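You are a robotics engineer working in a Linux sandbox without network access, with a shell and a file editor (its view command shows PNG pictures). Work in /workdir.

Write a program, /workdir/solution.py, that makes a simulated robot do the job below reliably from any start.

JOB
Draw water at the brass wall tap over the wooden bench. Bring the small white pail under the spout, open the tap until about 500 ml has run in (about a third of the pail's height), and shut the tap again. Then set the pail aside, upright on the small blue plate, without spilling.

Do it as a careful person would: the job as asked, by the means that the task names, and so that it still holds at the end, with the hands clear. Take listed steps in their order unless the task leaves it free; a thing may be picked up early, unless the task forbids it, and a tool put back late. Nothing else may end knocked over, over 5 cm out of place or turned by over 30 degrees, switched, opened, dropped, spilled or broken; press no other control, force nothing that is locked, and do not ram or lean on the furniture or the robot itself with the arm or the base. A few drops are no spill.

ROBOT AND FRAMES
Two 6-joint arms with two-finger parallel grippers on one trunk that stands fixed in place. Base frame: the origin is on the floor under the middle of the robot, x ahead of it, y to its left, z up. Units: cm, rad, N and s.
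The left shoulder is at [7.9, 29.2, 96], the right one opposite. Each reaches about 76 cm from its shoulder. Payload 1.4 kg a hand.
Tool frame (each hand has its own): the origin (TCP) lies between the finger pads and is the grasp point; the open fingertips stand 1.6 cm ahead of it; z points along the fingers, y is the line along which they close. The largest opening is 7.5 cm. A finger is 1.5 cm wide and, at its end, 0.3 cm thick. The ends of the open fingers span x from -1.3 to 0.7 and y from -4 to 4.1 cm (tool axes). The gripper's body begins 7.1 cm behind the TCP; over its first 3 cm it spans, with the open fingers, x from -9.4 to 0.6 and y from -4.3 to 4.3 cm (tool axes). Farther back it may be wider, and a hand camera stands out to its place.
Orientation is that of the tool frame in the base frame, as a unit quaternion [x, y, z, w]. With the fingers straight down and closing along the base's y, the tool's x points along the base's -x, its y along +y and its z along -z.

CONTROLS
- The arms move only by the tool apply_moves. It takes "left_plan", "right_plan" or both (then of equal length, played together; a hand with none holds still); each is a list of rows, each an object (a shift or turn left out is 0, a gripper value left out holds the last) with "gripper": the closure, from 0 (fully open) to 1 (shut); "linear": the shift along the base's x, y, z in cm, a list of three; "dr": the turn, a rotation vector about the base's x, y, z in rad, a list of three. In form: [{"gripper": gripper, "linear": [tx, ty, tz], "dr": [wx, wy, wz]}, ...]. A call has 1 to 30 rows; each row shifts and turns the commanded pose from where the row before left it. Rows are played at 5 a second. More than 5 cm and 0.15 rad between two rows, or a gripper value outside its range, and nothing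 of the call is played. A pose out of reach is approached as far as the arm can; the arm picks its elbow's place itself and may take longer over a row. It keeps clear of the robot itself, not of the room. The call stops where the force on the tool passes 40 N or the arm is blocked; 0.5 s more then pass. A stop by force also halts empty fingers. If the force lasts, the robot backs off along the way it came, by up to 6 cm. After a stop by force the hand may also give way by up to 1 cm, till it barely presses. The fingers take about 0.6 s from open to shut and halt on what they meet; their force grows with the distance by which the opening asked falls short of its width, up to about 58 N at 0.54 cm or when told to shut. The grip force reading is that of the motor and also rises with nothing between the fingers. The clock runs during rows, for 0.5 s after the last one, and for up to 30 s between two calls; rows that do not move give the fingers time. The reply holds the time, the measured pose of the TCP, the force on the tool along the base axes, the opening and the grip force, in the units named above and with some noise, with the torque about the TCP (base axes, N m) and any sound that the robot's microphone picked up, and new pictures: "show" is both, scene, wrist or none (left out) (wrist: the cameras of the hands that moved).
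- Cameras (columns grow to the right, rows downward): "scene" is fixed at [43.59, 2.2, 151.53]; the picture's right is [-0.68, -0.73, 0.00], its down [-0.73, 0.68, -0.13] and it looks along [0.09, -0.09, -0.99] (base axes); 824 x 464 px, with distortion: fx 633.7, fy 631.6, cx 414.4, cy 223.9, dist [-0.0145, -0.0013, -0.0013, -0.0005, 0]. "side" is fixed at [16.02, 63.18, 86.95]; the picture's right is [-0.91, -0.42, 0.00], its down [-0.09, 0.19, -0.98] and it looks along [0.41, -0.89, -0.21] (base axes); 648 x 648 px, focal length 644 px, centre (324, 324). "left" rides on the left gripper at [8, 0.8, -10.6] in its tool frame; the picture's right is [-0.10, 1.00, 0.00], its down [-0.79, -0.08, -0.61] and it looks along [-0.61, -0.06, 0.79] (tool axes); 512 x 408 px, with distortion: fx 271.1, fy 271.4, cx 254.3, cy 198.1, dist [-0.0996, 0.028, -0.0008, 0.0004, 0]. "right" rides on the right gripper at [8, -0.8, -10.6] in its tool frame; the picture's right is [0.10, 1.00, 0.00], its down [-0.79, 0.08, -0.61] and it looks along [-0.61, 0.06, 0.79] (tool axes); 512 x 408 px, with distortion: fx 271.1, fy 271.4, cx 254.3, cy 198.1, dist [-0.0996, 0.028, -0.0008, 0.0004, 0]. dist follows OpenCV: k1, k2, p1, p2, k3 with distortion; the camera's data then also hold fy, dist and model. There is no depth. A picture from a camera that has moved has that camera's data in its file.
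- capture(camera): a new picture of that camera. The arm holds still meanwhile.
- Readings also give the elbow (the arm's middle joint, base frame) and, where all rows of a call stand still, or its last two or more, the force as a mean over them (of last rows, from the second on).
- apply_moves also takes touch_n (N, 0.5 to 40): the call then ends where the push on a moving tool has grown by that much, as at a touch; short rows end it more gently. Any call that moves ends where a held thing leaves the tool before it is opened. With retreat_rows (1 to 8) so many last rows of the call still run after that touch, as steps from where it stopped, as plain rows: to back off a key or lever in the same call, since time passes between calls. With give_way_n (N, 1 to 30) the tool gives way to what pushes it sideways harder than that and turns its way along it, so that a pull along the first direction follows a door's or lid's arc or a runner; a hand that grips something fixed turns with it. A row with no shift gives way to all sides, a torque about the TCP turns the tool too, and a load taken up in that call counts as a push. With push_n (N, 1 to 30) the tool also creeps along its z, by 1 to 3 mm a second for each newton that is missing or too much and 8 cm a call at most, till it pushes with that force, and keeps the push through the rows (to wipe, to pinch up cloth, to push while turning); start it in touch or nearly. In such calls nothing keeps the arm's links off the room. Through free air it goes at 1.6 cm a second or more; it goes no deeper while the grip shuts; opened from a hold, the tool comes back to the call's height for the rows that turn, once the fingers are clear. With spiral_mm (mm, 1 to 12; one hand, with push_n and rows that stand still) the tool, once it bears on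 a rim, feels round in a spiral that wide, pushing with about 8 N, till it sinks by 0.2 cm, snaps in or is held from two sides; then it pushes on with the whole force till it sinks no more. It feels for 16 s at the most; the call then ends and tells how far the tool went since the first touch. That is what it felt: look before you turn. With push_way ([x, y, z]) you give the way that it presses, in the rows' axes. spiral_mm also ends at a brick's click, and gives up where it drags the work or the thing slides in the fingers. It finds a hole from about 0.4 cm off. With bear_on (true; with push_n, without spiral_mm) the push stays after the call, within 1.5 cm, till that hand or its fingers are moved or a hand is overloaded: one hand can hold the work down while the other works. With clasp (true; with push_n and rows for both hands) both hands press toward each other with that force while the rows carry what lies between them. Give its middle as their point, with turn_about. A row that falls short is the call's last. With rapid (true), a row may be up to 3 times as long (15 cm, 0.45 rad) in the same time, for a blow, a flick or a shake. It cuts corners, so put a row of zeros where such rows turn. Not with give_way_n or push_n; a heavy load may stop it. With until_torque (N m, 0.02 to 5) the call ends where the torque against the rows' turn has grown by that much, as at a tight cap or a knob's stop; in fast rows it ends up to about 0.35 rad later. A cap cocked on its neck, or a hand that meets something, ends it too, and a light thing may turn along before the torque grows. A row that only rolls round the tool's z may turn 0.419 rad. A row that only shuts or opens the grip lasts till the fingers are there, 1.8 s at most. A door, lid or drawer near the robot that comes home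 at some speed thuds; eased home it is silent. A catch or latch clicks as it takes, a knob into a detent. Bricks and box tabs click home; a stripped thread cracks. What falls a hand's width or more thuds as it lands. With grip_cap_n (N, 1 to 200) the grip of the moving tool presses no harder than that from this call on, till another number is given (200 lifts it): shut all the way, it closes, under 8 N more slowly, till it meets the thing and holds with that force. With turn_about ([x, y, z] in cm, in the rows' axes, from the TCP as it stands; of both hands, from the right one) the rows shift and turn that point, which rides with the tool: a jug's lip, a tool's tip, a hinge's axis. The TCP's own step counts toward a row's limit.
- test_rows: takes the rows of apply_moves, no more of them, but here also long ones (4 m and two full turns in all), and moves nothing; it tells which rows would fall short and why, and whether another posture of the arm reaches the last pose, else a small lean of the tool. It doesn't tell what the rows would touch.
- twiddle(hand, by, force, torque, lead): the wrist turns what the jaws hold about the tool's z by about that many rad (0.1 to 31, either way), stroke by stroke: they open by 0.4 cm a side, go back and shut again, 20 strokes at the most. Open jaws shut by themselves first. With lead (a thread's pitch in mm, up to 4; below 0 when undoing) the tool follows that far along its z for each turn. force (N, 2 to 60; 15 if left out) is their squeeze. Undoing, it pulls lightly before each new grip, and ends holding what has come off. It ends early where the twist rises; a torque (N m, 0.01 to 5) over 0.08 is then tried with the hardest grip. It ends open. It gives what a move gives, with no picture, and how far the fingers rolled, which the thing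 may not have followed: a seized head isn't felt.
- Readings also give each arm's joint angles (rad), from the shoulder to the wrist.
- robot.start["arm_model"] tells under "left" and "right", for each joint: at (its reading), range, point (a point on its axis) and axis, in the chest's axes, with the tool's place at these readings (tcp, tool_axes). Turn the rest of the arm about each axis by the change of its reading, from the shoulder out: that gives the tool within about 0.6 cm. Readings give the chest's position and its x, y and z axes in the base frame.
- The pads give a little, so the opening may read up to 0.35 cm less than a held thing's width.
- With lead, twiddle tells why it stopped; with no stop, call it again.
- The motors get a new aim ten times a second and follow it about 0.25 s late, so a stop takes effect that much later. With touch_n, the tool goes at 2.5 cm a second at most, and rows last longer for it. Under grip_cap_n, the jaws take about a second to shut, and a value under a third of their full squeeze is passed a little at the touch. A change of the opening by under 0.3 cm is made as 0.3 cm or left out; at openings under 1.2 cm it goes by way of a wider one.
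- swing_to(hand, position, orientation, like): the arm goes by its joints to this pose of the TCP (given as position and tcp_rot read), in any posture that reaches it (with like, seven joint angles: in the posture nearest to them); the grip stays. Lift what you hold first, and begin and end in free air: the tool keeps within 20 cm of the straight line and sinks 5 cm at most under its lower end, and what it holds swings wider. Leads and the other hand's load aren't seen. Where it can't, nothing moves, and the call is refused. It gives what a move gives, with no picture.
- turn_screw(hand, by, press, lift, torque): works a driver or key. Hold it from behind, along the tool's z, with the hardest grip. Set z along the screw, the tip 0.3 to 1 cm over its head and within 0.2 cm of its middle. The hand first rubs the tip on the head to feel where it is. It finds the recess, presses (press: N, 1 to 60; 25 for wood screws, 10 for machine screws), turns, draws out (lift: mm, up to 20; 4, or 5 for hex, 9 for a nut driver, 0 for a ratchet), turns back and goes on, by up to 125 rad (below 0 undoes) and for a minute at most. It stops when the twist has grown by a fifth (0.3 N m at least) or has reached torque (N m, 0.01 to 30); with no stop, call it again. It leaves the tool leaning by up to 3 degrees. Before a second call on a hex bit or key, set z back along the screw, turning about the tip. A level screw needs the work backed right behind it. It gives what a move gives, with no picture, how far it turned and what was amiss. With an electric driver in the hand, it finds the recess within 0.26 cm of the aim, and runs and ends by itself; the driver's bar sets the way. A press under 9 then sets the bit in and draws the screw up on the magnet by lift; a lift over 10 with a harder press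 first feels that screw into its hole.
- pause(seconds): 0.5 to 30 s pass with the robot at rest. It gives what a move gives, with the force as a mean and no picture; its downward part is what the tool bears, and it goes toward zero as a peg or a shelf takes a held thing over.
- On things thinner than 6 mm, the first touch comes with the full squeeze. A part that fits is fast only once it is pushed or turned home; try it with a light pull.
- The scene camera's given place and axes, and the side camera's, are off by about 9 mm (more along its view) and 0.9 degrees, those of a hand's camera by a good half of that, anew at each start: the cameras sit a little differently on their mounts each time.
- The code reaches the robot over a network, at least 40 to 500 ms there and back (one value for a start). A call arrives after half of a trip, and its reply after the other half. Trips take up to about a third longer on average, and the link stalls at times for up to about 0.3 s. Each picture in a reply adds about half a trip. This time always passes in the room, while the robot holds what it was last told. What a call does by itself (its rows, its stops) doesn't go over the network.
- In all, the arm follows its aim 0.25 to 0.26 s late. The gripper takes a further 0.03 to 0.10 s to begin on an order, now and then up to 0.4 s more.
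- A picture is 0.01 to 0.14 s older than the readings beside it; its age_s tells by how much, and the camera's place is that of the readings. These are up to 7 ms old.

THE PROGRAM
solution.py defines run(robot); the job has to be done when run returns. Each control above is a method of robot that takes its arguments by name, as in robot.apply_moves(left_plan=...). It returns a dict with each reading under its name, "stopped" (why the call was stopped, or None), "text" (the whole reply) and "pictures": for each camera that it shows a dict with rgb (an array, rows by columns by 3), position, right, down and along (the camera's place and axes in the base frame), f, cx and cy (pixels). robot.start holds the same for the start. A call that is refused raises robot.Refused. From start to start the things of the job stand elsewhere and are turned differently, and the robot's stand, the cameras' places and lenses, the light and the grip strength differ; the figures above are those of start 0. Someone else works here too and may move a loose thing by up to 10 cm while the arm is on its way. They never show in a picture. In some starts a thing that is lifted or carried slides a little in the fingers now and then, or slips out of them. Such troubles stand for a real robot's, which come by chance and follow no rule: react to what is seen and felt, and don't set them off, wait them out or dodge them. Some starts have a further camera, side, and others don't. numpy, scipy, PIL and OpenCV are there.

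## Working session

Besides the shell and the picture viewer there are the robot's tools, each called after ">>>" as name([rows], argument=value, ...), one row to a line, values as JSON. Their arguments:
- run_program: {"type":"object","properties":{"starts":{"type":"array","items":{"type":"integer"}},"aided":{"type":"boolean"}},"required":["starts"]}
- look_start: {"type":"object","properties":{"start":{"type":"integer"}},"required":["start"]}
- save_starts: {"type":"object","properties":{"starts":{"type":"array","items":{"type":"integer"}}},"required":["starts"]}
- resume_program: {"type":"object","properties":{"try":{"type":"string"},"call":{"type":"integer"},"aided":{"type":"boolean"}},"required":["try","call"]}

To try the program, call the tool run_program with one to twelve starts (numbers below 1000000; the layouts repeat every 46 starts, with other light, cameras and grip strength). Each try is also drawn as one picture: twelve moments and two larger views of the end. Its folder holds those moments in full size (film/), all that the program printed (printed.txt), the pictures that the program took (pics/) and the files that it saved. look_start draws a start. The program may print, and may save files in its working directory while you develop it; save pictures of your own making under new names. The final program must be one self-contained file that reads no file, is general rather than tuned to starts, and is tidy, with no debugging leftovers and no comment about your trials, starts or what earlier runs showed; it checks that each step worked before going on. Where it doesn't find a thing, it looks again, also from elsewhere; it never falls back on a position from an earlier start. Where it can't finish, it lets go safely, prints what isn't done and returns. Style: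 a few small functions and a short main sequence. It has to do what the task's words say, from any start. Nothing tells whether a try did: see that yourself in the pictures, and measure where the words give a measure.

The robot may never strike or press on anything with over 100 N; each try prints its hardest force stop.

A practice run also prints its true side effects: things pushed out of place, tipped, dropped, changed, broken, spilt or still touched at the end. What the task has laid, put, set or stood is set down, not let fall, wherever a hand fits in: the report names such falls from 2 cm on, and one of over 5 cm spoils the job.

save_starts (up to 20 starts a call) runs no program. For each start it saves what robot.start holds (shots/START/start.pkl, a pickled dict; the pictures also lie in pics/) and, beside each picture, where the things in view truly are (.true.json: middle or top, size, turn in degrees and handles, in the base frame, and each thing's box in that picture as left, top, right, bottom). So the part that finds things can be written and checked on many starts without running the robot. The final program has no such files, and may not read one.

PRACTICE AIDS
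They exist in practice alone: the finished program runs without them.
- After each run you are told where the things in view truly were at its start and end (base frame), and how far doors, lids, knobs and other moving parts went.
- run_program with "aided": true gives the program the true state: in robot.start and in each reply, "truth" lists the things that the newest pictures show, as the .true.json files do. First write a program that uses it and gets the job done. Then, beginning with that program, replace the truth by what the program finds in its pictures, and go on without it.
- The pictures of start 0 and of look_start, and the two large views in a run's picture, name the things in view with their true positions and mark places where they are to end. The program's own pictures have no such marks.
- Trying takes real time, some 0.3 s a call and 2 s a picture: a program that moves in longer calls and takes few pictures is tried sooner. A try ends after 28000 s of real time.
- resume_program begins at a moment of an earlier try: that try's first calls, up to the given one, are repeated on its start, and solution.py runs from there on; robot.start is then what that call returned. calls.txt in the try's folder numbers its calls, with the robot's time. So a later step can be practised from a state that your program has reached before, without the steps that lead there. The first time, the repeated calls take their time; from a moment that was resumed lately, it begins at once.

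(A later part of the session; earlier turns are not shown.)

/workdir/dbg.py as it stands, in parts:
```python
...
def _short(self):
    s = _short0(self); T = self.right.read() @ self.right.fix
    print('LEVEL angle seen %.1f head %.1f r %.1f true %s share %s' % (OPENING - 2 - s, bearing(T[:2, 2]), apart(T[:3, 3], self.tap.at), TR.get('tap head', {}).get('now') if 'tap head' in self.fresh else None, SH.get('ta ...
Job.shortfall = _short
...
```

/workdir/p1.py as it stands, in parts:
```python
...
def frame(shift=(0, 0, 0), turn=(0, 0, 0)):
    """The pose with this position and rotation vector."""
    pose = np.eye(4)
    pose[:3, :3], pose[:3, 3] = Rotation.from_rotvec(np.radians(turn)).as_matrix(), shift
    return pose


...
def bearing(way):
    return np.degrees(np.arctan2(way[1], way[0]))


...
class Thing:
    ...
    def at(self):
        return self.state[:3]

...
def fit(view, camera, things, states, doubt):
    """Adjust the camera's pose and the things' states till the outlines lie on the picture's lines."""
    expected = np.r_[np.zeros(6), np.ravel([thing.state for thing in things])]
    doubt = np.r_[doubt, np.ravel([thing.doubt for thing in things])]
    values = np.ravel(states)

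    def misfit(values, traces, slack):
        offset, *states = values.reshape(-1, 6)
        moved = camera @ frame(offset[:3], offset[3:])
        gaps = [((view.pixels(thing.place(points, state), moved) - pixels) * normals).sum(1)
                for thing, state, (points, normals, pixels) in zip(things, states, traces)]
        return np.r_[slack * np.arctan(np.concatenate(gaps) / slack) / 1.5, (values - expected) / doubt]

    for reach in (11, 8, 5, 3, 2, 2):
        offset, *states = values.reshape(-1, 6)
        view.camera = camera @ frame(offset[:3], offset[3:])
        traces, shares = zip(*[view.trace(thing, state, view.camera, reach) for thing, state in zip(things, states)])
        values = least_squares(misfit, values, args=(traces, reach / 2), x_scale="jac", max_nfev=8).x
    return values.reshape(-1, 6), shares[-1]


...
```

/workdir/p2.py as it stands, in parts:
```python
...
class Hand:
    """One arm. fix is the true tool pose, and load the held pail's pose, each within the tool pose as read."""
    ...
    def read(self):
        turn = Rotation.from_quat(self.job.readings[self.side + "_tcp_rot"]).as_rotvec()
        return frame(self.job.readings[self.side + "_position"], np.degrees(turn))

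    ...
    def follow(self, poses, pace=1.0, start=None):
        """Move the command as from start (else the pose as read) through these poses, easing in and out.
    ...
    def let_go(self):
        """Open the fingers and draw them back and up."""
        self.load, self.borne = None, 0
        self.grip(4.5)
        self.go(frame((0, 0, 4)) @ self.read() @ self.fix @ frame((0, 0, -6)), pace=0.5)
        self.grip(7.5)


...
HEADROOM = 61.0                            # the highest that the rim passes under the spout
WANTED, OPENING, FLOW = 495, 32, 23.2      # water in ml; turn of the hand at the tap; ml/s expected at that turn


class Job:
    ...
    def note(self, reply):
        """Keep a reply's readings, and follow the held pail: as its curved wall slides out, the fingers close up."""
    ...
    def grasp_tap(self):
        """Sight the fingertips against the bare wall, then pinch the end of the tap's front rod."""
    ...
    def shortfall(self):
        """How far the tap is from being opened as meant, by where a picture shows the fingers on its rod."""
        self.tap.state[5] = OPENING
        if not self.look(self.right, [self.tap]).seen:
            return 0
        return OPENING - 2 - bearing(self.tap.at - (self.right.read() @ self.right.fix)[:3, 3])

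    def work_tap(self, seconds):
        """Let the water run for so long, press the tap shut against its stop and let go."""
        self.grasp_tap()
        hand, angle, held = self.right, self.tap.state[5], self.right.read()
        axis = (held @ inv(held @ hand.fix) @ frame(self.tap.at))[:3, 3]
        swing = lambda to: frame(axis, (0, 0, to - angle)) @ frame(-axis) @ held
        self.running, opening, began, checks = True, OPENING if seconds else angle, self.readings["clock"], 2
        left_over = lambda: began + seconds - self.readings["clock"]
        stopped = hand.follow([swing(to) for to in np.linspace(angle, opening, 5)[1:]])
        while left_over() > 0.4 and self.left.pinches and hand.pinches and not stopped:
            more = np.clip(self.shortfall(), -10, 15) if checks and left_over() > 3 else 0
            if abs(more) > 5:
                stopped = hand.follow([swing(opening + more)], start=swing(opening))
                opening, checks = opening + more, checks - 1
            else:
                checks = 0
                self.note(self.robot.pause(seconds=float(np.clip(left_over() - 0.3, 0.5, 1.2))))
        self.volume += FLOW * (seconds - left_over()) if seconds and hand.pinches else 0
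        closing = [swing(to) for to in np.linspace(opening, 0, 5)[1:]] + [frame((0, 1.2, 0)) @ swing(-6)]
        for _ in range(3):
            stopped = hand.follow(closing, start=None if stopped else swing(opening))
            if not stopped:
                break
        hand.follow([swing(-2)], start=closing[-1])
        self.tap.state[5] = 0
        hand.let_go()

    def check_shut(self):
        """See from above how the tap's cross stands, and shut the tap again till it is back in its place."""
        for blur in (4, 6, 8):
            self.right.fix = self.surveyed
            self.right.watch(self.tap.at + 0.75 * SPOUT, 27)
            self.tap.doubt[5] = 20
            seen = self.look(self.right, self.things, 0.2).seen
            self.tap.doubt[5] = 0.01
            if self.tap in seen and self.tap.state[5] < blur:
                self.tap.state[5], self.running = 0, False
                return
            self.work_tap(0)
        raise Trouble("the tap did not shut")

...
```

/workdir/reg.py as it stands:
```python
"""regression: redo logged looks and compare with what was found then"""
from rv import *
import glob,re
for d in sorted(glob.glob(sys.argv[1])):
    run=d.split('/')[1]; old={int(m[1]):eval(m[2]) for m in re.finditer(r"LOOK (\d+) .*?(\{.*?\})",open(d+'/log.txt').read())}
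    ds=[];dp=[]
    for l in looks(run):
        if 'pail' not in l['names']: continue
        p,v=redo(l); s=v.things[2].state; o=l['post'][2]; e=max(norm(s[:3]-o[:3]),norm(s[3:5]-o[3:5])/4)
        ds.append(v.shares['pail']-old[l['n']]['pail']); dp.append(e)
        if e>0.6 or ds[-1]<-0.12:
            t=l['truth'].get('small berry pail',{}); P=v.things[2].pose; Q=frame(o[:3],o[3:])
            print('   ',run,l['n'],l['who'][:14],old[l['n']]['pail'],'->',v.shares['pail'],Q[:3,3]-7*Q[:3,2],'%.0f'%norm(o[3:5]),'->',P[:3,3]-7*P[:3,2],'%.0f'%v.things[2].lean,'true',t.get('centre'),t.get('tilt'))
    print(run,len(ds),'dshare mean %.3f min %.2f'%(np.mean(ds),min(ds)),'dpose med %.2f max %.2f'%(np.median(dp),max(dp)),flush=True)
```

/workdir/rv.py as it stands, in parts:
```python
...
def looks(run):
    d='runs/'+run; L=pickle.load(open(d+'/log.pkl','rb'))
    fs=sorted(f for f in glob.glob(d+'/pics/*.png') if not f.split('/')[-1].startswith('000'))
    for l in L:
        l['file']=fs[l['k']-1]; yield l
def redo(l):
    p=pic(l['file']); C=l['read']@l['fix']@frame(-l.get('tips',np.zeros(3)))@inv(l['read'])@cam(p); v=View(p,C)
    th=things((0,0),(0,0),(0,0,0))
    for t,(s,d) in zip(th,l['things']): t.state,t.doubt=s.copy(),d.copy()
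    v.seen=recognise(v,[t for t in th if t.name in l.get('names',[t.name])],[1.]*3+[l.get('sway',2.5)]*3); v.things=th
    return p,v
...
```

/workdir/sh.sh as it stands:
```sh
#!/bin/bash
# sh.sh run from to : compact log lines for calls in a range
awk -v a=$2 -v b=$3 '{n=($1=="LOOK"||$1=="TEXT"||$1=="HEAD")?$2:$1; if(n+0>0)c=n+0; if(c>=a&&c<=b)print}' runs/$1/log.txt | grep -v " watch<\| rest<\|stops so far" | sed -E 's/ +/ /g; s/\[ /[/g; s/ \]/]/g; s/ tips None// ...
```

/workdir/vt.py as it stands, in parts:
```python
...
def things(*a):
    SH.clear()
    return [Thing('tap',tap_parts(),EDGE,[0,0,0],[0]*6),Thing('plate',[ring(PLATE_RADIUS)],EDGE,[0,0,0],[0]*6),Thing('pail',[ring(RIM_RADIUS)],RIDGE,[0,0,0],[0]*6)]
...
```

```bash
cd /workdir; sed -i 's/for reach in (11, 8, 5, 3, 2, 2):/for reach in (11, 11, 8, 8, 5, 5, 3, 2, 2):/' p1.py; (python reg.py 'runs/050*/log.pkl' > reg2.txt &) ; python - <<'E'
from rv import *
E=[]
for d in sorted(glob.glob('runs/054*/log.pkl')):
    run=d.split('/')[1]
    for l in looks(run):
        if not l['who'].startswith('short'): continue
        p,v=redo(l); mount=frame(-l['tips'])@inv(l['read'])@cam(p); T=v.camera@inv(mount)
        b=bearing(v.things[0].at-T[:3,3]); t=l['truth']['tap head']['now']; E.append(b-t); print(run,'%.1f'%b,t,v.shares)
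print(np.mean(E),np.std(E),min(E),max(E))
E
sleep 200; cat reg2.txt
```

```text
054_start107 25.5 25.9 {'tap': np.float64(0.72)}
054_start107 28.0 29.2 {'tap': np.float64(0.7)}
054_start15 29.3 29.5 {'tap': np.float64(0.64)}
054_start15 27.6 29.6 {'tap': np.float64(0.64)}
054_start153 26.3 29.2 {'tap': np.float64(0.61)}
054_start153 26.4 29.0 {'tap': np.float64(0.64)}
054_start16 28.1 31.1 {'tap': np.float64(0.65)}
054_start16 27.3 30.4 {'tap': np.float64(0.65)}
054_start23 28.7 30.7 {'tap': np.float64(0.74)}
054_start23 28.1 30.7 {'tap': np.float64(0.73)}
054_start26 28.4 29.3 {'tap': np.float64(0.75)}
054_start26 27.3 29.6 {'tap': np.float64(0.76)}
054_start31 29.9 30.9 {'tap': np.float64(0.64)}
054_start31 27.6 29.8 {'tap': np.float64(0.62)}
054_start39 28.1 30.8 {'tap': np.float64(0.76)}
054_start39 29.2 30.9 {'tap': np.float64(0.78)}
054_start41 29.4 31.3 {'tap': np.float64(0.71)}
054_start41 30.1 31.5 {'tap': np.float64(0.77)}
054_start5029 26.5 29.1 {'tap': np.float64(0.57)}
054_start5029 27.0 29.0 {'tap': np.float64(0.62)}
054_start61 27.6 28.6 {'tap': np.float64(0.64)}
054_start61 26.8 28.7 {'tap': np.float64(0.66)}
054_start90 27.6 30.4 {'tap': np.float64(0.72)}
054_start90 27.2 30.2 {'tap': np.float64(0.76)}
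-1.9719402393639143 0.8269980604974706 -3.101416096996026 -0.17329205273643566Traceback (most recent call last):
  File "/workdir/reg.py", line 5, in <module>
    run=d.split('/')[1]; old={int(m[1]):eval(m[2]) for m in re.finditer(r"LOOK (\d+) .*?(\{.*?\})",open(d+'/log.txt').read())}
                                                                                                   ~~~~^^^^^^^^^^^^^^
NotADirectoryError: [Errno 20] Not a directory: 'runs/050_start13/log.pkl/log.txt'
```

```bash
cd /workdir; python - <<'E'
s=open('p2.py').read()
def rep(a,b):
    global s
    assert s.count(a)==1,(s.count(a),a)
    s=s.replace(a,b)
rep('''WANTED, OPENING, FLOW = 495, 32, 23.2      # water in ml; turn of the hand at the tap; ml/s expected at that turn
''','''OPENING, SIGHTED = 32, 28.5                # turn of the hand at the tap, and the turn that a picture then shows
WANTED, FLOW = 495, 23.2                   # water in ml; ml/s expected at that turn
''')
rep("return OPENING - 2 - bearing(","return SIGHTED - bearing(")
rep("if abs(more) > 5:","if abs(more) > 3:")
open('p2.py','w').write(s)
d=open('dbg.py').read().replace("OPENING - 2 - s","SIGHTED - s"); open('dbg.py','w').write(d)
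open('fault2.py','w').write('''
# practice only: the first opening falls short / overshoots, or the fingers take the rod too far out
_wt0 = Job.work_tap; _gt0 = Job.grasp_tap; _fo1 = Hand.follow; ST = {}
def _wt(self, seconds):
    if ST.get('job') is not self: ST.update(job=self, n=0, mode=int(abs(self.robot.start['left_position'][0]) * 100) % 4)
    ST['n'] += 1; ST['first'] = bool(seconds) and ST['n'] == 1
    if ST['first']: print('LEVEL fault mode', ST['mode'])
    return _wt0(self, seconds)
def _gt(self):
    if ST['first'] and ST['mode'] >= 2:
        go0 = self.right.go
        def go(*poses, **k):
            if k.get('within') == 0.3: poses = [frame((-1.3, 0, 0.3 * (ST['mode'] - 2))) @ p for p in poses]
            return go0(*poses, **k)
        self.right.go = go
        try: _gt0(self)
        finally: del self.right.go
    else: _gt0(self)
    ST['armed'] = ST['first'] and ST['mode'] < 2
def _fo(self, poses, *a, **k):
    if ST.get('armed') and self.side == 'right':
        ST['armed'] = False
        if ST['mode'] == 0: poses = poses[:2]
        else: poses = poses + [poses[-1] @ inv(poses[-2]) @ poses[-1]]
    return _fo1(self, poses, *a, **k)
Job.work_tap, Job.grasp_tap, Hand.follow = _wt, _gt, _fo
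''')
E
python reg.py 'runs/050*' 2>&1 | tail -30; cat p1.py p2.py dbg.py fault2.py > solution.py; python -c "import solution"
```

```text
050_start13 41 dshare mean 0.002 min -0.01 dpose med 0.01 max 0.14
050_start146 25 dshare mean 0.002 min -0.01 dpose med 0.03 max 0.41
050_start15 25 dshare mean 0.001 min -0.01 dpose med 0.03 max 0.11
    050_start157 71 hold<carry<fil 0.62 -> 0.56 [62.21  0.66 53.39] 4 -> [61.69  0.54 52.85] 2 true [60.3, 1.8, 53.2] 4
050_start157 26 dshare mean -0.001 min -0.06 dpose med 0.03 max 1.12
050_start168 31 dshare mean -0.000 min -0.02 dpose med 0.03 max 0.40
050_start179 28 dshare mean -0.001 min -0.02 dpose med 0.02 max 0.25
050_start190 26 dshare mean 0.004 min -0.01 dpose med 0.02 max 0.07
050_start201 28 dshare mean -0.001 min -0.01 dpose med 0.02 max 0.49
050_start21 20 dshare mean 0.000 min -0.01 dpose med 0.02 max 0.16
    050_start212 258 hold<carry<ser 0.46 -> 0.45 [53.    5.42 56.3 ] 28 -> [53.6   4.55 54.61] 20 true [51.8, 5.6, 56.2] 27
050_start212 53 dshare mean 0.001 min -0.03 dpose med 0.03 max 2.39
050_start223 29 dshare mean 0.003 min -0.01 dpose med 0.03 max 0.15
050_start3 28 dshare mean 0.002 min -0.01 dpose med 0.02 max 0.16
```

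>>> run_program(starts=[1,2,5,6,7,8,9,10,11,12,15,16], aided=true)

```text
start 1: the program ran to its end; ended at 289 s after 160 calls; force stops 0; side effects: none; picture: runs/055_start1/film.png
truly, at the start (base frame, cm): small berry pail middle [42.1, -13.6, 52.0], turned -152.0 degrees; side plate middle [43.0, 21.5, 46.2], turned -26.0 degrees; shower flow control middle [58.9, -22.5, 104.0], turned to 0.0 degrees (shut 0.0, open 90.0); tap head middle [59.1, 0.0, 73.5], turned to 0.0 degrees (shut 0.0, open 85.0)
truly, at the end (base frame, cm): small berry pail middle [43.2, 21.1, 52.7], turned -143.0 degrees; side plate middle [43.2, 21.2, 46.2], turned -24.0 degrees; shower flow control middle [58.9, -22.5, 104.0], turned to 0.0 degrees (shut 0.0, open 90.0); tap head middle [59.1, 0.0, 73.5], turned to -0.0 degrees (shut 0.0, open 85.0)
truly, parts that move: shower flow control turns from 0 (shut) to 90 (open) degrees: 0 at the start, 0 to 0 on the way, 0 at the end; tap head turns from 0 (shut) to 85 (open) degrees: 0 at the start, 0 to 30.9 on the way, -0 at the end
LEVEL fault mode 2
LEVEL head 0.4
LEVEL 0.0 s, timed 0, gauge 0 lean 12.5 off 21.0
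LEVEL angle seen 29.0 head 29.6 r 3.3 true 30.5 share 0.76
LEVEL head 0.2
LEVEL 12.3 s, timed 285, gauge 282 lean 9.8 off 20.4
LEVEL angle seen 29.7 head 30.1 r 3.4 true 30.7 share 0.74
LEVEL head 0.6
LEVEL 21.0 s, timed 487, gauge 468 lean 2.1 off 20.6
LEVEL 21.0 s, timed 487, gauge 484 lean 2.3 off 0.7
Done: the pail stands on the plate with about 487 ml.

real 449 s, cpu 24 s, 158 MB

start 2: the program ran to its end; ended at 305 s after 169 calls; force stops 0; side effects: none; picture: runs/055_start2/film.png
truly, at the start (base frame, cm): small berry pail middle [45.6, -20.1, 52.0], turned 44.0 degrees; side plate middle [42.6, 4.6, 46.2], turned -122.0 degrees; shower flow control middle [58.9, -27.5, 104.0], turned to 0.0 degrees (shut 0.0, open 90.0); tap head middle [59.1, -5.0, 73.5], turned to 0.0 degrees (shut 0.0, open 85.0)
truly, at the end (base frame, cm): small berry pail middle [42.6, 4.3, 53.0], turned 76.0 degrees; side plate middle [42.3, 4.6, 46.2], turned -122.0 degrees; shower flow control middle [58.9, -27.5, 104.0], turned to 0.0 degrees (shut 0.0, open 90.0); tap head middle [59.1, -5.0, 73.5], turned to -0.0 degrees (shut 0.0, open 85.0)
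truly, parts that move: shower flow control turns from 0 (shut) to 90 (open) degrees: 0 at the start, 0 to 0 on the way, 0 at the end; tap head turns from 0 (shut) to 85 (open) degrees: 0 at the start, 0 to 30.6 on the way, -0 at the end
LEVEL fault mode 0
LEVEL angle seen 10.8 head 13.3 r 3.2 true 14.3 share 0.54
LEVEL angle seen 27.5 head 28.8 r 3.3 true 29.9 share 0.64
LEVEL head 1.4
LEVEL 12.6 s, timed 292, gauge 313 lean 12.2 off 12.2
LEVEL angle seen 30.0 head 30.5 r 3.6 true 30.4 share 0.68
LEVEL head -0.8
LEVEL 21.7 s, timed 503, gauge 435 lean 1.6 off 13.0
LEVEL 21.7 s, timed 503, gauge 462 lean 2.6 off 12.7
LEVEL 21.7 s, timed 503, gauge 473 lean 3.0 off 0.4
Done: the pail stands on the plate with about 503 ml.

real 491 s, cpu 26 s, 161 MB

start 5: the program ran to its end; ended at 268 s after 157 calls; force stops 0; side effects: none; picture: runs/055_start5/film.png
truly, at the start (base frame, cm): small berry pail middle [39.8, -26.3, 52.0], turned -58.0 degrees; side plate middle [54.9, 3.2, 46.2], turned 131.0 degrees; shower flow control middle [63.9, -22.5, 104.0], turned to 0.0 degrees (shut 0.0, open 90.0); tap head middle [64.1, 0.0, 73.5], turned to 0.0 degrees (shut 0.0, open 85.0)
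truly, at the end (base frame, cm): small berry pail middle [55.6, 2.0, 52.7], turned -19.0 degrees; side plate middle [55.6, 2.2, 46.2], turned 137.0 degrees; shower flow control middle [63.9, -22.5, 104.0], turned to 0.0 degrees (shut 0.0, open 90.0)
truly, parts that move: shower flow control turns from 0 (shut) to 90 (open) degrees: 0 at the start, 0 to 0 on the way, 0 at the end; tap head turns from 0 (shut) to 85 (open) degrees: 0 at the start, 0 to 30.8 on the way, -0 at the end
LEVEL fault mode 0
LEVEL angle seen 10.4 head 12.6 r 3.2 true 13.7 share 0.54
LEVEL angle seen 26.4 head 28.2 r 3.4 true 29.6 share 0.64
LEVEL head -0.1
LEVEL 12.3 s, timed 285, gauge 251 lean 10.9 off 1.2
LEVEL angle seen 27.9 head 29.4 r 3.6 true 30.6 share 0.68
LEVEL head 0.8
LEVEL 22.0 s, timed 510, gauge 441 lean 3.0 off 1.6
LEVEL 22.0 s, timed 510, gauge 462 lean 3.0 off 0.6
Done: the pail stands on the plate with about 510 ml.

real 446 s, cpu 24 s, 154 MB

start 6: the program ran to its end; ended at 325 s after 194 calls; force stops 0; side effects: none; picture: runs/055_start6/film.png
truly, at the start (base frame, cm): small berry pail middle [51.3, -20.3, 52.0], turned -171.0 degrees; side plate middle [47.4, 11.8, 46.2], turned -18.0 degrees; shower flow control middle [63.9, -17.5, 104.0], turned to 0.0 degrees (shut 0.0, open 90.0); shower heat control middle [63.9, -42.5, 104.0], turned to 0.0 degrees (shut 0.0, open 180.0); tap head middle [64.1, 5.0, 73.5], turned to 0.0 degrees (shut 0.0, open 85.0)
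truly, at the end (base frame, cm): small berry pail middle [47.9, 11.0, 52.9], turned -122.0 degrees; side plate middle [47.9, 11.1, 46.2], turned -16.0 degrees; shower flow control middle [63.9, -17.5, 104.0], turned to 0.0 degrees (shut 0.0, open 90.0); shower heat control middle [63.9, -42.5, 104.0], turned to 0.0 degrees (shut 0.0, open 180.0)
truly, parts that move: shower flow control turns from 0 (shut) to 90 (open) degrees: 0 at the start, 0 to 0 on the way, 0 at the end; shower heat control turns from 0 (shut) to 180 (open) degrees: 0 at the start, 0 to 0 on the way, 0 at the end; tap head turns from 0 (shut) to 85 (open) degrees: 0 at the start, 0 to 30.7 on the way, -0 at the end
LEVEL fault mode 3
LEVEL head 0.8
LEVEL 0.0 s, timed 0, gauge 0 lean 12.1 off 9.8
LEVEL angle seen 27.7 head 29.1 r 3.3 true 30.4 share 0.73
LEVEL head -0.3
LEVEL 12.1 s, timed 281, gauge 297 lean 8.7 off 8.9
LEVEL angle seen 28.0 head 29.1 r 3.4 true 30.2 share 0.75
LEVEL head 0.0
LEVEL 21.6 s, timed 501, gauge 490 lean 2.1 off 9.7
LEVEL 21.6 s, timed 501, gauge 495 lean 3.2 off 0.9
Done: the pail stands on the plate with about 501 ml.

real 520 s, cpu 28 s, 160 MB

start 7: the program ran to its end; ended at 304 s after 183 calls; force stops 0; side effects: none; picture: runs/055_start7/film.png
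truly, at the start (base frame, cm): small berry pail middle [47.3, -28.4, 52.0], turned -84.0 degrees; side plate middle [37.3, 0.7, 46.2], turned 120.0 degrees; shower flow control middle [58.9, -17.5, 104.0], turned to 0.0 degrees (shut 0.0, open 90.0); tap head middle [59.1, 5.0, 73.5], turned to 0.0 degrees (shut 0.0, open 85.0); shower heat control middle [58.9, -42.5, 104.0], turned to 0.0 degrees (shut 0.0, open 180.0)
truly, at the end (base frame, cm): small berry pail middle [38.0, -0.6, 52.7], turned -57.0 degrees; side plate middle [37.9, -0.4, 46.2], turned 125.0 degrees; shower flow control middle [58.9, -17.5, 104.0], turned to 0.0 degrees (shut 0.0, open 90.0); shower heat control middle [58.9, -42.5, 104.0], turned to 0.0 degrees (shut 0.0, open 180.0); tap head middle [59.1, 5.0, 73.5], turned to -0.0 degrees (shut 0.0, open 85.0)
truly, parts that move: shower flow control turns from 0 (shut) to 90 (open) degrees: 0 at the start, 0 to 0 on the way, 0 at the end; tap head turns from 0 (shut) to 85 (open) degrees: 0 at the start, 0 to 30.6 on the way, -0 at the end; shower heat control turns from 0 (shut) to 180 (open) degrees: 0 at the start, 0 to 0 on the way, 0 at the end
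LEVEL fault mode 0
LEVEL angle seen 10.8 head 12.6 r 3.1 true 13.7 share 0.54
LEVEL angle seen 26.7 head 28.2 r 3.3 true 29.1 share 0.66
LEVEL head 1.3
LEVEL 12.3 s, timed 285, gauge 282 lean 10.4 off 15.1
LEVEL angle seen 28.1 head 29.2 r 3.4 true 30.3 share 0.64
LEVEL head -0.2
LEVEL 21.9 s, timed 508, gauge 506 lean 1.5 off 15.6
LEVEL 21.9 s, timed 508, gauge 473 lean 1.0 off 0.4
Done: the pail stands on the plate with about 508 ml.

real 450 s, cpu 21 s, 160 MB

start 8: the program ran to its end; ended at 320 s after 189 calls; force stops 0; side effects: none; picture: runs/055_start8/film.png
truly, at the start (base frame, cm): small berry pail middle [43.2, -20.5, 52.0], turned -97.0 degrees; side plate middle [48.6, 19.8, 46.2], turned -26.0 degrees; shower flow control middle [63.9, -17.5, 104.0], turned to 0.0 degrees (shut 0.0, open 90.0); tap head middle [64.1, 5.0, 73.5], turned to 0.0 degrees (shut 0.0, open 85.0); shower heat control middle [63.9, -42.5, 104.0], turned to 0.0 degrees (shut 0.0, open 180.0)
truly, at the end (base frame, cm): small berry pail middle [49.2, 18.9, 52.7], turned -72.0 degrees; side plate middle [49.1, 19.1, 46.2], turned -21.0 degrees; shower flow control middle [63.9, -17.5, 104.0], turned to 0.0 degrees (shut 0.0, open 90.0); shower heat control middle [63.9, -42.5, 104.0], turned to 0.0 degrees (shut 0.0, open 180.0); tap head middle [64.1, 5.0, 73.5], turned to -0.0 degrees (shut 0.0, open 85.0)
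truly, parts that move: shower flow control turns from 0 (shut) to 90 (open) degrees: 0 at the start, 0 to 0 on the way, 0 at the end; tap head turns from 0 (shut) to 85 (open) degrees: 0 at the start, 0 to 31 on the way, -0 at the end; shower heat control turns from 0 (shut) to 180 (open) degrees: 0 at the start, 0 to 0 on the way, 0 at the end
LEVEL fault mode 3
Setback: the fingers missed the tap.
LEVEL angle seen 28.1 head 30.6 r 3.6 true 30.6 share 0.69
LEVEL head 1.1
LEVEL 12.1 s, timed 281, gauge 271 lean 11.2 off 14.7
LEVEL angle seen 27.8 head 29.5 r 3.3 true 30.2 share 0.69
LEVEL head 0.3
LEVEL 21.7 s, timed 503, gauge 506 lean 0.4 off 14.0
LEVEL 21.7 s, timed 503, gauge 506 lean 2.4 off 0.9
Done: the pail stands on the plate with about 503 ml.

real 484 s, cpu 24 s, 159 MB

start 9: the program ran to its end; ended at 369 s after 194 calls; force stops 0; side effects: none; picture: runs/055_start9/film.png
truly, at the start (base frame, cm): small berry pail middle [41.7, -17.6, 52.0], turned -29.0 degrees; side plate middle [45.5, 16.4, 46.2], turned 85.0 degrees; shower flow control middle [63.9, -17.5, 104.0], turned to 0.0 degrees (shut 0.0, open 90.0); tap head middle [64.1, 5.0, 73.5], turned to 0.0 degrees (shut 0.0, open 85.0); shower heat control middle [63.9, -42.5, 104.0], turned to 0.0 degrees (shut 0.0, open 180.0)
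truly, at the end (base frame, cm): small berry pail middle [45.9, 15.5, 52.7], turned 9.0 degrees; side plate middle [45.9, 15.7, 46.2], turned 88.0 degrees; shower flow control middle [63.9, -17.5, 104.0], turned to 0.0 degrees (shut 0.0, open 90.0); shower heat control middle [63.9, -42.5, 104.0], turned to 0.0 degrees (shut 0.0, open 180.0); tap head middle [64.1, 5.0, 73.5], turned to -0.0 degrees (shut 0.0, open 85.0)
truly, parts that move: shower flow control turns from 0 (shut) to 90 (open) degrees: 0 at the start, 0 to 0 on the way, 0 at the end; tap head turns from 0 (shut) to 85 (open) degrees: 0 at the start, 0 to 32 on the way, -0 at the end; shower heat control turns from 0 (shut) to 180 (open) degrees: 0 at the start, 0 to 0 on the way, 0 at the end
LEVEL fault mode 2
LEVEL head 0.8
LEVEL 0.0 s, timed 0, gauge 0 lean 13.8 off 14.2
LEVEL angle seen 30.9 head 31.5 r 3.7 true 31.7 share 0.7
LEVEL head 1.4
LEVEL 12.6 s, timed 292, gauge 318 lean 11.4 off 13.4
LEVEL angle seen 29.0 head 30.4 r 3.6 true 30.9 share 0.72
LEVEL head 1.6
LEVEL 21.8 s, timed 506, gauge 512 lean 2.6 off 13.7
LEVEL 21.8 s, timed 506, gauge 523 lean 2.1 off 0.8
Done: the pail stands on the plate with about 506 ml.

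real 556 s, cpu 25 s, 158 MB

start 10: the program ran to its end; ended at 369 s after 208 calls; force stops 0; side effects: none; picture: runs/055_start10/film.png
truly, at the start (base frame, cm): small berry pail middle [53.1, -33.3, 52.0], turned 32.0 degrees; side plate middle [50.4, 5.0, 46.2], turned 101.0 degrees; shower flow control middle [63.9, -22.5, 104.0], turned to 0.0 degrees (shut 0.0, open 90.0); tap head middle [64.1, 0.0, 73.5], turned to 0.0 degrees (shut 0.0, open 85.0)
truly, at the end (base frame, cm): small berry pail middle [51.3, 4.0, 52.7], turned 112.0 degrees; side plate middle [51.4, 4.0, 46.2], turned 103.0 degrees; shower flow control middle [63.9, -22.5, 104.0], turned to 0.0 degrees (shut 0.0, open 90.0)
truly, parts that move: shower flow control turns from 0 (shut) to 90 (open) degrees: 0 at the start, 0 to 0 on the way, 0 at the end; tap head turns from 0 (shut) to 85 (open) degrees: 0 at the start, 0 to 31 on the way, -0 at the end
LEVEL fault mode 3
LEVEL head -0.1
LEVEL 0.0 s, timed 0, gauge 0 lean 11.9 off 6.4
LEVEL angle seen 26.7 head 28.6 r 3.1 true 30.7 share 0.73
LEVEL head 0.1
LEVEL 12.4 s, timed 288, gauge 318 lean 11.1 off 5.9
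LEVEL angle seen 26.7 head 28.7 r 3.1 true 30.6 share 0.71
LEVEL head -0.6
LEVEL 21.2 s, timed 492, gauge 490 lean 2.6 off 6.5
LEVEL 21.2 s, timed 492, gauge 506 lean 0.8 off 0.2
Done: the pail stands on the plate with about 492 ml.

real 557 s, cpu 25 s, 159 MB

start 11: the program ran to its end; ended at 426 s after 242 calls; force stops 1, the hardest at 40 N; side effects: none; picture: runs/055_start11/film.png
truly, at the start (base frame, cm): small berry pail middle [38.9, -25.2, 52.0], turned 51.0 degrees; side plate middle [43.7, -3.1, 46.2], turned 82.0 degrees; shower flow control middle [63.9, -22.5, 104.0], turned to 0.0 degrees (shut 0.0, open 90.0); shower heat control middle [63.9, -47.5, 104.0], turned to 0.0 degrees (shut 0.0, open 180.0); tap head middle [64.1, 0.0, 73.5], turned to 0.0 degrees (shut 0.0, open 85.0)
truly, at the end (base frame, cm): small berry pail middle [43.7, -4.3, 52.7], turned 78.0 degrees; side plate middle [43.7, -4.2, 46.2], turned 89.0 degrees; shower flow control middle [63.9, -22.5, 104.0], turned to 0.0 degrees (shut 0.0, open 90.0); shower heat control middle [63.9, -47.5, 104.0], turned to 0.0 degrees (shut 0.0, open 180.0)
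truly, parts that move: shower flow control turns from 0 (shut) to 90 (open) degrees: 0 at the start, 0 to 0 on the way, 0 at the end; shower heat control turns from 0 (shut) to 180 (open) degrees: 0 at the start, 0 to 0 on the way, 0 at the end; tap head turns from 0 (shut) to 85 (open) degrees: 0 at the start, 0 to 32.3 on the way, -0 at the end
Setback: the pail has slid too far in the fingers.
LEVEL fault mode 2
LEVEL head -0.4
LEVEL 0.0 s, timed 0, gauge 0 lean 14.0 off 13.7
LEVEL angle seen 29.8 head 30.2 r 3.4 true 31.9 share 0.7
LEVEL head -0.2
LEVEL 12.4 s, timed 288, gauge 334 lean 13.4 off 13.4
LEVEL angle seen 29.1 head 30.0 r 3.5 true 31.5 share 0.65
LEVEL head -0.3
LEVEL 21.2 s, timed 492, gauge 512 lean 1.0 off 13.9
LEVEL 21.2 s, timed 492, gauge 518 lean 2.1 off 0.7
Done: the pail stands on the plate with about 492 ml.

real 652 s, cpu 33 s, 153 MB

start 12: the program ran to its end; ended at 246 s after 146 calls; force stops 0; side effects: none; picture: runs/055_start12/film.png
truly, at the start (base frame, cm): small berry pail middle [44.9, -7.3, 52.0], turned 151.0 degrees; side plate middle [43.2, 23.7, 46.2], turned -13.0 degrees; shower flow control middle [63.9, -17.5, 104.0], turned to 0.0 degrees (shut 0.0, open 90.0); tap head middle [64.1, 5.0, 73.5], turned to 0.0 degrees (shut 0.0, open 85.0)
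truly, at the end (base frame, cm): small berry pail middle [43.8, 22.9, 52.9], turned 164.0 degrees; side plate middle [43.6, 22.9, 46.2], turned -9.0 degrees; shower flow control middle [63.9, -17.5, 104.0], turned to 0.0 degrees (shut 0.0, open 90.0)
truly, parts that move: shower flow control turns from 0 (shut) to 90 (open) degrees: 0 at the start, 0 to 0 on the way, 0 at the end; tap head turns from 0 (shut) to 85 (open) degrees: 0 at the start, 0 to 30 on the way, -0 at the end
LEVEL fault mode 0
LEVEL angle seen 10.8 head 12.7 r 3.4 true 13.4 share 0.54
LEVEL angle seen 27.7 head 28.0 r 3.4 true 28.8 share 0.73
LEVEL head 1.3
LEVEL 12.4 s, timed 288, gauge 251 lean 13.2 off 20.9
LEVEL angle seen 28.3 head 28.7 r 3.3 true 29.8 share 0.69
LEVEL head 0.6
LEVEL 21.1 s, timed 490, gauge 435 lean 1.3 off 20.6
LEVEL 21.1 s, timed 490, gauge 441 lean 2.3 off 0.6
Done: the pail stands on the plate with about 490 ml.

real 383 s, cpu 22 s, 159 MB

start 15: the program ran to its end; ended at 328 s after 174 calls; force stops 0; side effects: none; picture: runs/055_start15/film.png
truly, at the start (base frame, cm): small berry pail middle [46.4, -11.5, 52.0], turned 22.0 degrees; side plate middle [50.6, 23.8, 46.2], turned 70.0 degrees; shower flow control middle [68.9, -22.5, 104.0], turned to 0.0 degrees (shut 0.0, open 90.0)
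truly, at the end (base frame, cm): small berry pail middle [52.2, 22.9, 52.7], turned 56.0 degrees; side plate middle [52.2, 23.0, 46.2], turned 70.0 degrees; shower flow control middle [68.9, -22.5, 104.0], turned to 0.0 degrees (shut 0.0, open 90.0)
truly, parts that move: shower flow control turns from 0 (shut) to 90 (open) degrees: 0 at the start, 0 to 0 on the way, 0 at the end; tap head turns from 0 (shut) to 85 (open) degrees: 0 at the start, 0 to 29.7 on the way, -0 at the end
LEVEL fault mode 3
LEVEL head 0.1
LEVEL 0.0 s, timed 0, gauge 0 lean 12.6 off 23.0
LEVEL angle seen 27.5 head 30.1 r 3.3 true 29.4 share 0.66
LEVEL head 0.5
LEVEL 11.8 s, timed 274, gauge 256 lean 11.0 off 22.7
LEVEL angle seen 26.9 head 29.2 r 3.1 true 28.9 share 0.67
LEVEL head -0.5
LEVEL 21.7 s, timed 503, gauge 484 lean 0.6 off 22.6
LEVEL 21.7 s, timed 503, gauge 473 lean 4.4 off 0.8
Done: the pail stands on the plate with about 503 ml.

real 499 s, cpu 22 s, 160 MB

start 16: the program ran to its end; ended at 366 s after 210 calls; force stops 0; side effects: none; picture: runs/055_start16/film.png
truly, at the start (base frame, cm): small berry pail middle [60.9, -20.0, 52.0], turned -158.0 degrees; side plate middle [46.3, 9.0, 46.2], turned 106.0 degrees; shower flow control middle [68.9, -17.5, 104.0], turned to 0.0 degrees (shut 0.0, open 90.0); tap head middle [69.1, 5.0, 73.5], turned to 0.0 degrees (shut 0.0, open 85.0); shower heat control middle [68.9, -42.5, 104.0], turned to 0.0 degrees (shut 0.0, open 180.0)
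truly, at the end (base frame, cm): small berry pail middle [47.1, 7.6, 53.0], turned -118.0 degrees; side plate middle [47.0, 7.8, 46.2], turned 110.0 degrees; shower flow control middle [68.9, -17.5, 104.0], turned to 0.0 degrees (shut 0.0, open 90.0); shower heat control middle [68.9, -42.5, 104.0], turned to 0.0 degrees (shut 0.0, open 180.0)
truly, parts that move: shower flow control turns from 0 (shut) to 90 (open) degrees: 0 at the start, 0 to 0 on the way, 0 at the end; tap head turns from 0 (shut) to 85 (open) degrees: 0 at the start, 0 to 30.9 on the way, -0 at the end; shower heat control turns from 0 (shut) to 180 (open) degrees: 0 at the start, 0 to 0 on the way, 0 at the end
LEVEL fault mode 2
Setback: the fingers missed the tap.
LEVEL held up 98 hold<carry<fill<work
LEVEL angle seen 26.9 head 28.6 r 3.7 true 29.8 share 0.63
LEVEL head 0.8
LEVEL 12.5 s, timed 290, gauge 302 lean 11.4 off 15.1
LEVEL angle seen 27.0 head 29.3 r 3.4 true 30.7 share 0.62
LEVEL head 0.2
LEVEL 21.4 s, timed 496, gauge 512 lean 0.8 off 14.7
LEVEL 21.4 s, timed 496, gauge 490 lean 4.7 off 0.8
Done: the pail stands on the plate with about 496 ml.

real 554 s, cpu 24 s, 155 MB
```

```bash
cd /workdir; grep -n "TEXT" runs/055_start11/log.txt | cut -c1-250; n=$(grep "TEXT.*force\|TEXT.*Force" runs/055_start11/log.txt | head -1 | awk '{print $2}'); ./sh.sh 055_start11 $((n-14)) $((n+8)) 230
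```

```text
146:    TEXT 123 stopped in row 7 (right hand): the force on the tool passed its limit at 40 N (the readings are from after the stop); the commanded pose is now the measured one ['stopped in row 7 (right hand): the force on the tool passed its limit 
 109 l t192.5 _fo to [56.37 7.55 62.68] err [0.37 -0.2 1.1] [-0.4 -0.5 0.2] F [-1.0, -1.0, 1.2] w 0.48 el 1.578 ht -7/51 lag [0.3 -0.1 -0. -0.8 -0.8 -0.4] 
 110 l t193.8 _fo to [56.37 7.55 62.92] err [-0.03 -0.01 0.1] [0.1 -0.3 -0.1] F [-1.9, -0.5, 0.7] w 0.48 el 1.581 ht -7/51 lag [0.3 -0.1 -0.1 -0.9 -0.5 -0.3] 
LOOK 111 right t194.6 hold<carry<fill<work {'tap': 0.78, 'plate': 0.26, 'pail': 0.61} fix [-0.29 -2.01 0.32] [-3.03 -0.65 -3.58]
 head 0.0 (true 0.0) pail [56.28 2.5 55.78] lean 1.8 true [55.7, 2.1, 56.0] 2
 112 l t197.1 _fo to [57.12 7.42 62.35] err [-0.09 0.02 -0.23] [0.1 0.6 0.] F [-1.3, -0.9, 0.3] w 0.48 el 1.6 ht -13/56 lag [0.4 -0.1 0.1 -1. -1. -0.3] 
 113 l t199.1 _fo to [57.96 7.21 61.49] err [-0.2 0.07 -0.25] [0.2 0.1 -0.1] F [-2.0, -0.1, 2.0] w 0.33 el 1.585 ht -19/63 lag [0.6 -0.2 0.4 -1.2 -1.1 -0.3] 
 114 r t200.3 _fo<watch<hold to [47.36 -9.38 85.99] err [-0.21 -0.01 0.09] [0. 0.1 0.6] F [-5.2, -2.1, -0.8] w 7.47 el 1.494 ht 49/23 lag [-0.1 0. -0.3 -0.1 0.5 -0.1] 
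LOOK 115 right t201.2 hold<fill<work {'tap': 0.83, 'plate': 0.32, 'pail': 0.71} fix [-0.73 -1.98 0.63] [-3.13 -0.53 -3.5]
 head 0.0 (true 0.0) plate [43.7 -2.98] true [43.7, -3.1, 46.2] pail [57.64 0.41 55.53] lean 16.2 true [57.6, 0.8, 55.0] 13
LEVEL fault mode 2
 116 r grip 4.5 -> 4.47 0.2
 117 r t206.5 _fo<grasp_tap<_gt to [55.4 -1.07 76.2] err [-0.12 -0.19 -0.07] [-0.3 0.5 0.4] F [-2.2, -3.7, 2.2] w 4.47 el 1.817 ht 4/73 lag [-0.1 0.2 -0.2 0.5 -0.1 -0.3] 
LOOK 118 right t207.3 grasp_tap<_gt<work_tap<_wt<fil {'tap': 0.69} fix [0.95 -2.13 -0.21] [-1.4 -0.81 -3.58] tips [0.25 -0.22 -0.47]
 head 0.0 (true 0.0) 
 119 r t208.8 _fo<grasp_tap<_gt to [56.87 -0.02 75.04] err [0.08 0.29 0.45] [0.4 -0.5 -0.] F [-3.0, -3.1, 3.7] w 4.47 el 1.684 ht 4/72 lag [-0.2 -0.1 -0.7 -0.1 0.6 -0.3] 
LOOK 120 right t209.6 grasp_tap<_gt<work_tap<_wt<fil {'tap': 0.59} fix [0.92 -2.14 -0.14] [-1.49 -0.44 -3.31] tips [0.23 -0.23 -0.44]
 head 0.0 (true 0.0) 
 121 r t211.3 _fo<grasp_tap<_gt to [59.15 -0.01 74.53] err [-0.06 0.16 -0.02] [0.5 -0.4 -0.6] F [-6.2, -3.3, 5.9] w 4.47 el 1.571 ht 3/72 lag [-0.1 -0.3 -0.7 -0.6 0.9 0.5] 
 122 r grip 0 -> 0.96 54.8
 TEXT 123 stopped in row 7 (right hand): the force on the tool passed its limit at 40 N (the readings are from after the stop); the commanded pose is now the measured one ['stopped in row 7 (right hand): the force on the tool pass
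 123 r t214.6 _fo<work_tap<_wt<fill< to [60.03 -2.44 74.49] err [-1.04 1.31 0.22] [0.4 -0.2 -6.2] F [-0.3, -0.2, 0.1] w 0.0 el 1.724 ht 29/72 lag [0. 0. 0. 0. -0. -0.] slack 0.5
 124 r t217.0 _fo<work_tap<_wt<fill< to [59.17 1.69 74.49] err [-0.42 -1.58 -0.09] [-3.2 1. -2.4] F [-9.8, -7.3, 5.8] w 0.0 el 1.466 ht -6/71 lag [0.3 1.5 -0.4 3.1 -0.4 2.6] 
 125 r t218.2 _fo<work_tap<_wt<fill< to [59.16 0.16 74.49] err [-0.31 -0.36 -0.04] [-1.9 -0.4 -2.8] F [-2.9, 2.4, 2.0] w 0.0 el 1.536 ht -2/72 lag [0.2 0.3 -0.4 1.8 1.1 3.] 
 126 r grip 4.5 -> 4.38 0.1
 127 r t221.5 _fo<let_go<work_tap<_w to [52.99 -1.21 80.25] err [0.63 2.18 -1.2] [4.6 1.4 7.] F [3.3, 1.2, -3.0] w 4.47 el 1.798 ht 1/71 lag [-0.2 0.2 0.7 0.4 -0.4 0.] 
 128 r t223.2 _fo<let_go<work_tap<_w to [52.99 -1.21 80.25] err [-0.15 -0.01 0.03] [0.1 0.2 0.1] F [5.8, 4.0, -4.6] w 4.47 el 1.826 ht -7/72 lag [-0.1 0.2 0.7 0.2 -0.7 0.] 
 129 r grip 7.5 -> 7.47 0.0
 130 r t228.5 _fo<watch<check_shut<f to [46.72 -7.89 84.83] err [-0.16 0.25 1.] [0.1 -1. -0.7] F [-9.8, -4.1, -0.4] w 7.47 el 1.541 ht 35/24 lag [0. 0. -0.3 0.5 0.4 0.4] 
LOOK 131 right t229.3 check_shut<fill<work {'tap': 0.95, 'plate': 0.11, 'pail': 0.68} fix [-0.34 -1.77 0.78] [-3.15 0.11 -3.51]
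 head -0.4 (true -0.0) pail [57.27 0.85 54.95] lean 14.5 true [57.3, 1.1, 54.5] 12
LEVEL head -0.4
```

```bash
cd /workdir; python - <<'E'
s=open('p2.py').read()
a=s.index('    def work_tap(self, seconds):'); b=s.index('    def check_shut(self):')
s=s[:a]+'''    def let_run(self, swing, seconds):
        """Open the tap, correct it by sight and count the water; return the hand's turn, or None if it was stopped."""
        hand, began, opening, checks = self.right, self.readings["clock"], OPENING, 2
        run_for = lambda: self.readings["clock"] - began
        stopped = hand.follow([swing(to) for to in np.linspace(0, opening, 5)[1:]])
        while seconds - run_for() > 0.4 and self.left.pinches and hand.pinches and not stopped:
            more = np.clip(self.shortfall(), -10, 15) if checks and seconds - run_for() > 3 else 0
            if abs(more) > 3:
                began += run_for() * more / SIGHTED
                stopped = hand.follow([swing(opening + more)], start=swing(opening))
                opening, checks = opening + more, checks - 1
            else:
                checks = 0
                self.note(self.robot.pause(seconds=float(np.clip(seconds - run_for() - 0.3, 0.5, 1.2))))
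        self.volume += FLOW * run_for() if hand.pinches else 0
        return None if stopped else opening

    def work_tap(self, seconds):
        """Let the water run for so long, press the tap shut against its stop and let go."""
        self.grasp_tap()
        hand, angle, held = self.right, self.tap.state[5], self.right.read()
        axis = (held @ inv(held @ hand.fix) @ frame(self.tap.at))[:3, 3]
        swing = lambda to: frame(axis, (0, 0, to - angle)) @ frame(-axis) @ held
        self.running = True
        opening = self.let_run(swing, seconds) if seconds else angle
        closing = [swing(to) for to in np.linspace(opening or OPENING / 2, 0, 5)[1:]] + [frame((0, 1.2, 0)) @ swing(-6)]
        for start in (None if opening is None else swing(opening), None, None):
            if not hand.follow(closing, start=start):
                break
        hand.follow([swing(-2)], start=closing[-1])
        self.tap.state[5] = 0
        hand.let_go()

'''+s[b:]
open('p2.py','w').write(s)
E
awk 'length>120' p2.py; sed -n '/def grasp_tap/,/def serve/p' p2.py
```

```text
    def grasp_tap(self):
        """Sight the fingertips against the bare wall, then pinch the end of the tap's front rod."""
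        hand, cross = self.right, self.tap.pose
        hand.grip(4.5)
        for above in (5, 8, 11):
            if not hand.tips:
                hand.go(cross @ aim((-13, 0, above), 0, 72))
                self.look(hand, [])
        for back, above, sway in ((11, 1, 2.5), (7, 0.5, 0.5)):
            hand.go(cross @ aim((-back, 0, above), 0, 72), within=0.8)
            if not self.look(hand, [self.tap], sway).seen:
                raise Trouble("the tap was not seen between the fingers")
        hand.go(self.tap.pose @ aim((-3.4, 0, 0.2), 0, 72), pace=0.4, within=0.3)
        hand.grip(0)
        if not 0.6 < hand.width < 1.5:
            raise Trouble("the fingers missed the tap")

    def shortfall(self):
        """How far the tap is from being opened as meant, by where a picture shows the fingers on its rod."""
        self.tap.state[5] = OPENING
        if not self.look(self.right, [self.tap]).seen:
            return 0
        return SIGHTED - bearing(self.tap.at - (self.right.read() @ self.right.fix)[:3, 3])

    def let_run(self, swing, seconds):
        """Open the tap, correct it by sight and count the water; return the hand's turn, or None if it was stopped."""
        hand, began, opening, checks = self.right, self.readings["clock"], OPENING, 2
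        run_for = lambda: self.readings["clock"] - began
        stopped = hand.follow([swing(to) for to in np.linspace(0, opening, 5)[1:]])
        while seconds - run_for() > 0.4 and self.left.pinches and hand.pinches and not stopped:
            more = np.clip(self.shortfall(), -10, 15) if checks and seconds - run_for() > 3 else 0
            if abs(more) > 3:
                began += run_for() * more / SIGHTED
                stopped = hand.follow([swing(opening + more)], start=swing(opening))
                opening, checks = opening + more, checks - 1
            else:
                checks = 0
                self.note(self.robot.pause(seconds=float(np.clip(seconds - run_for() - 0.3, 0.5, 1.2))))
        self.volume += FLOW * run_for() if hand.pinches else 0
        return None if stopped else opening

    def work_tap(self, seconds):
        """Let the water run for so long, press the tap shut against its stop and let go."""
        self.grasp_tap()
        hand, angle, held = self.right, self.tap.state[5], self.right.read()
        axis = (held @ inv(held @ hand.fix) @ frame(self.tap.at))[:3, 3]
        swing = lambda to: frame(axis, (0, 0, to - angle)) @ frame(-axis) @ held
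        self.running = True
        opening = self.let_run(swing, seconds) if seconds else angle
        closing = [swing(to) for to in np.linspace(opening or OPENING / 2, 0, 5)[1:]] + [frame((0, 1.2, 0)) @ swing(-6)]
        for start in (None if opening is None else swing(opening), None, None):
            if not hand.follow(closing, start=start):
                break
        hand.follow([swing(-2)], start=closing[-1])
        self.tap.state[5] = 0
        hand.let_go()

    def check_shut(self):
        """See from above how the tap's cross stands, and shut the tap again till it is back in its place."""
        for blur in (4, 6, 8):
            self.right.fix = self.surveyed
            self.right.watch(self.tap.at + 0.75 * SPOUT, 27)
            self.tap.doubt[5] = 20
            seen = self.look(self.right, self.things, 0.2).seen
            self.tap.doubt[5] = 0.01
            if self.tap in seen and self.tap.state[5] < blur:
                self.tap.state[5], self.running = 0, False
                return
            self.work_tap(0)
        raise Trouble("the tap did not shut")

    def measure(self, landmark):
        """Check the timed volume against the water line, and go by the line where three views tell against it."""
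        amounts = []
        for skip in range(3):
            amounts.append(gauge(self.see(landmark, skip), self.pail))
            self.gauged = any(amounts)
            if abs(amounts[-1] - self.volume) <= (0.1 + self.pail.lean / 60) * self.volume:
                return
        if self.gauged:
            self.volume = np.median([amount for amount in amounts if amount])

    def fill(self):
        """Hold the pail under the spout, leant clear of the right hand, and draw in goes, measuring after each."""
        hand, place = self.left, self.before_spout(3.5)
        if apart(self.pail.at, self.spout()) > 10:
            self.carry(hand, self.before_spout(10))
        self.carry(hand, place)
        under = lambda: frame((0, 0, 1.6)) @ self.standing(hand, self.before_spout(3.2), -14, 1)
        for _ in range(4):
            if size(change(hand.read() @ hand.load, frame((0, 0, -1.6)) @ under())) > 2:
                self.hold(under, self.tap, 1.5)
            self.work_tap(min(WANTED - self.volume, 280) / FLOW)
            self.check_shut()
            if self.volume > 0.8 * WANTED:
                self.hold(lambda: self.carried(hand, place), self.tap)
            self.measure(self.tap)
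            if self.volume > 0.9 * WANTED:
                return
        raise Trouble("the water did not rise in the pail")

    def serve(self):
```

```bash
cd /workdir; python - <<'E'
s=open('p2.py').read()
def rep(a,b):
    global s
    assert s.count(a)==1,(s.count(a),a)
    s=s.replace(a,b)
rep('''"""Open the tap, correct it by sight and count the water; return the hand's turn, or None if it was stopped."""''',
    '''"""Open the tap, correct it by sight and count the water; tell the hand's turn, and if it was stopped."""''')
rep("        return None if stopped else opening\n","        return opening, stopped\n")
rep('''        opening = self.let_run(swing, seconds) if seconds else angle
        closing = [swing(to) for to in np.linspace(opening or OPENING / 2, 0, 5)[1:]] + [frame((0, 1.2, 0)) @ swing(-6)]
        for start in (None if opening is None else swing(opening), None, None):
            if not hand.follow(closing, start=start):
                break
''','''        opening, stopped = self.let_run(swing, seconds) if seconds else (angle, None)
        closing = [swing(to) for to in np.linspace(opening, 0, 5)[1:]] + [frame((0, 1.2, 0)) @ swing(-6)]
        for _ in range(3):
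            stopped = hand.follow(closing, start=None if stopped else swing(opening))
            if not stopped:
                break
''')
rep("for blur in (4, 6, 8):","for leeway in (4, 6, 8):"); rep("self.tap.state[5] < blur:","self.tap.state[5] < leeway:")
open('p2.py','w').write(s)
f=open('fault2.py').read().replace("mode=int(abs(self.robot.start['left_position'][0]) * 100) % 4","mode=int(self.tap.at[0] > 66)")
open('fault3.py','w').write(f)
E
awk 'length>120' p2.py; cat p1.py p2.py dbg.py fault3.py > solution.py; python -c "import solution"
```

```text
(no output)
```

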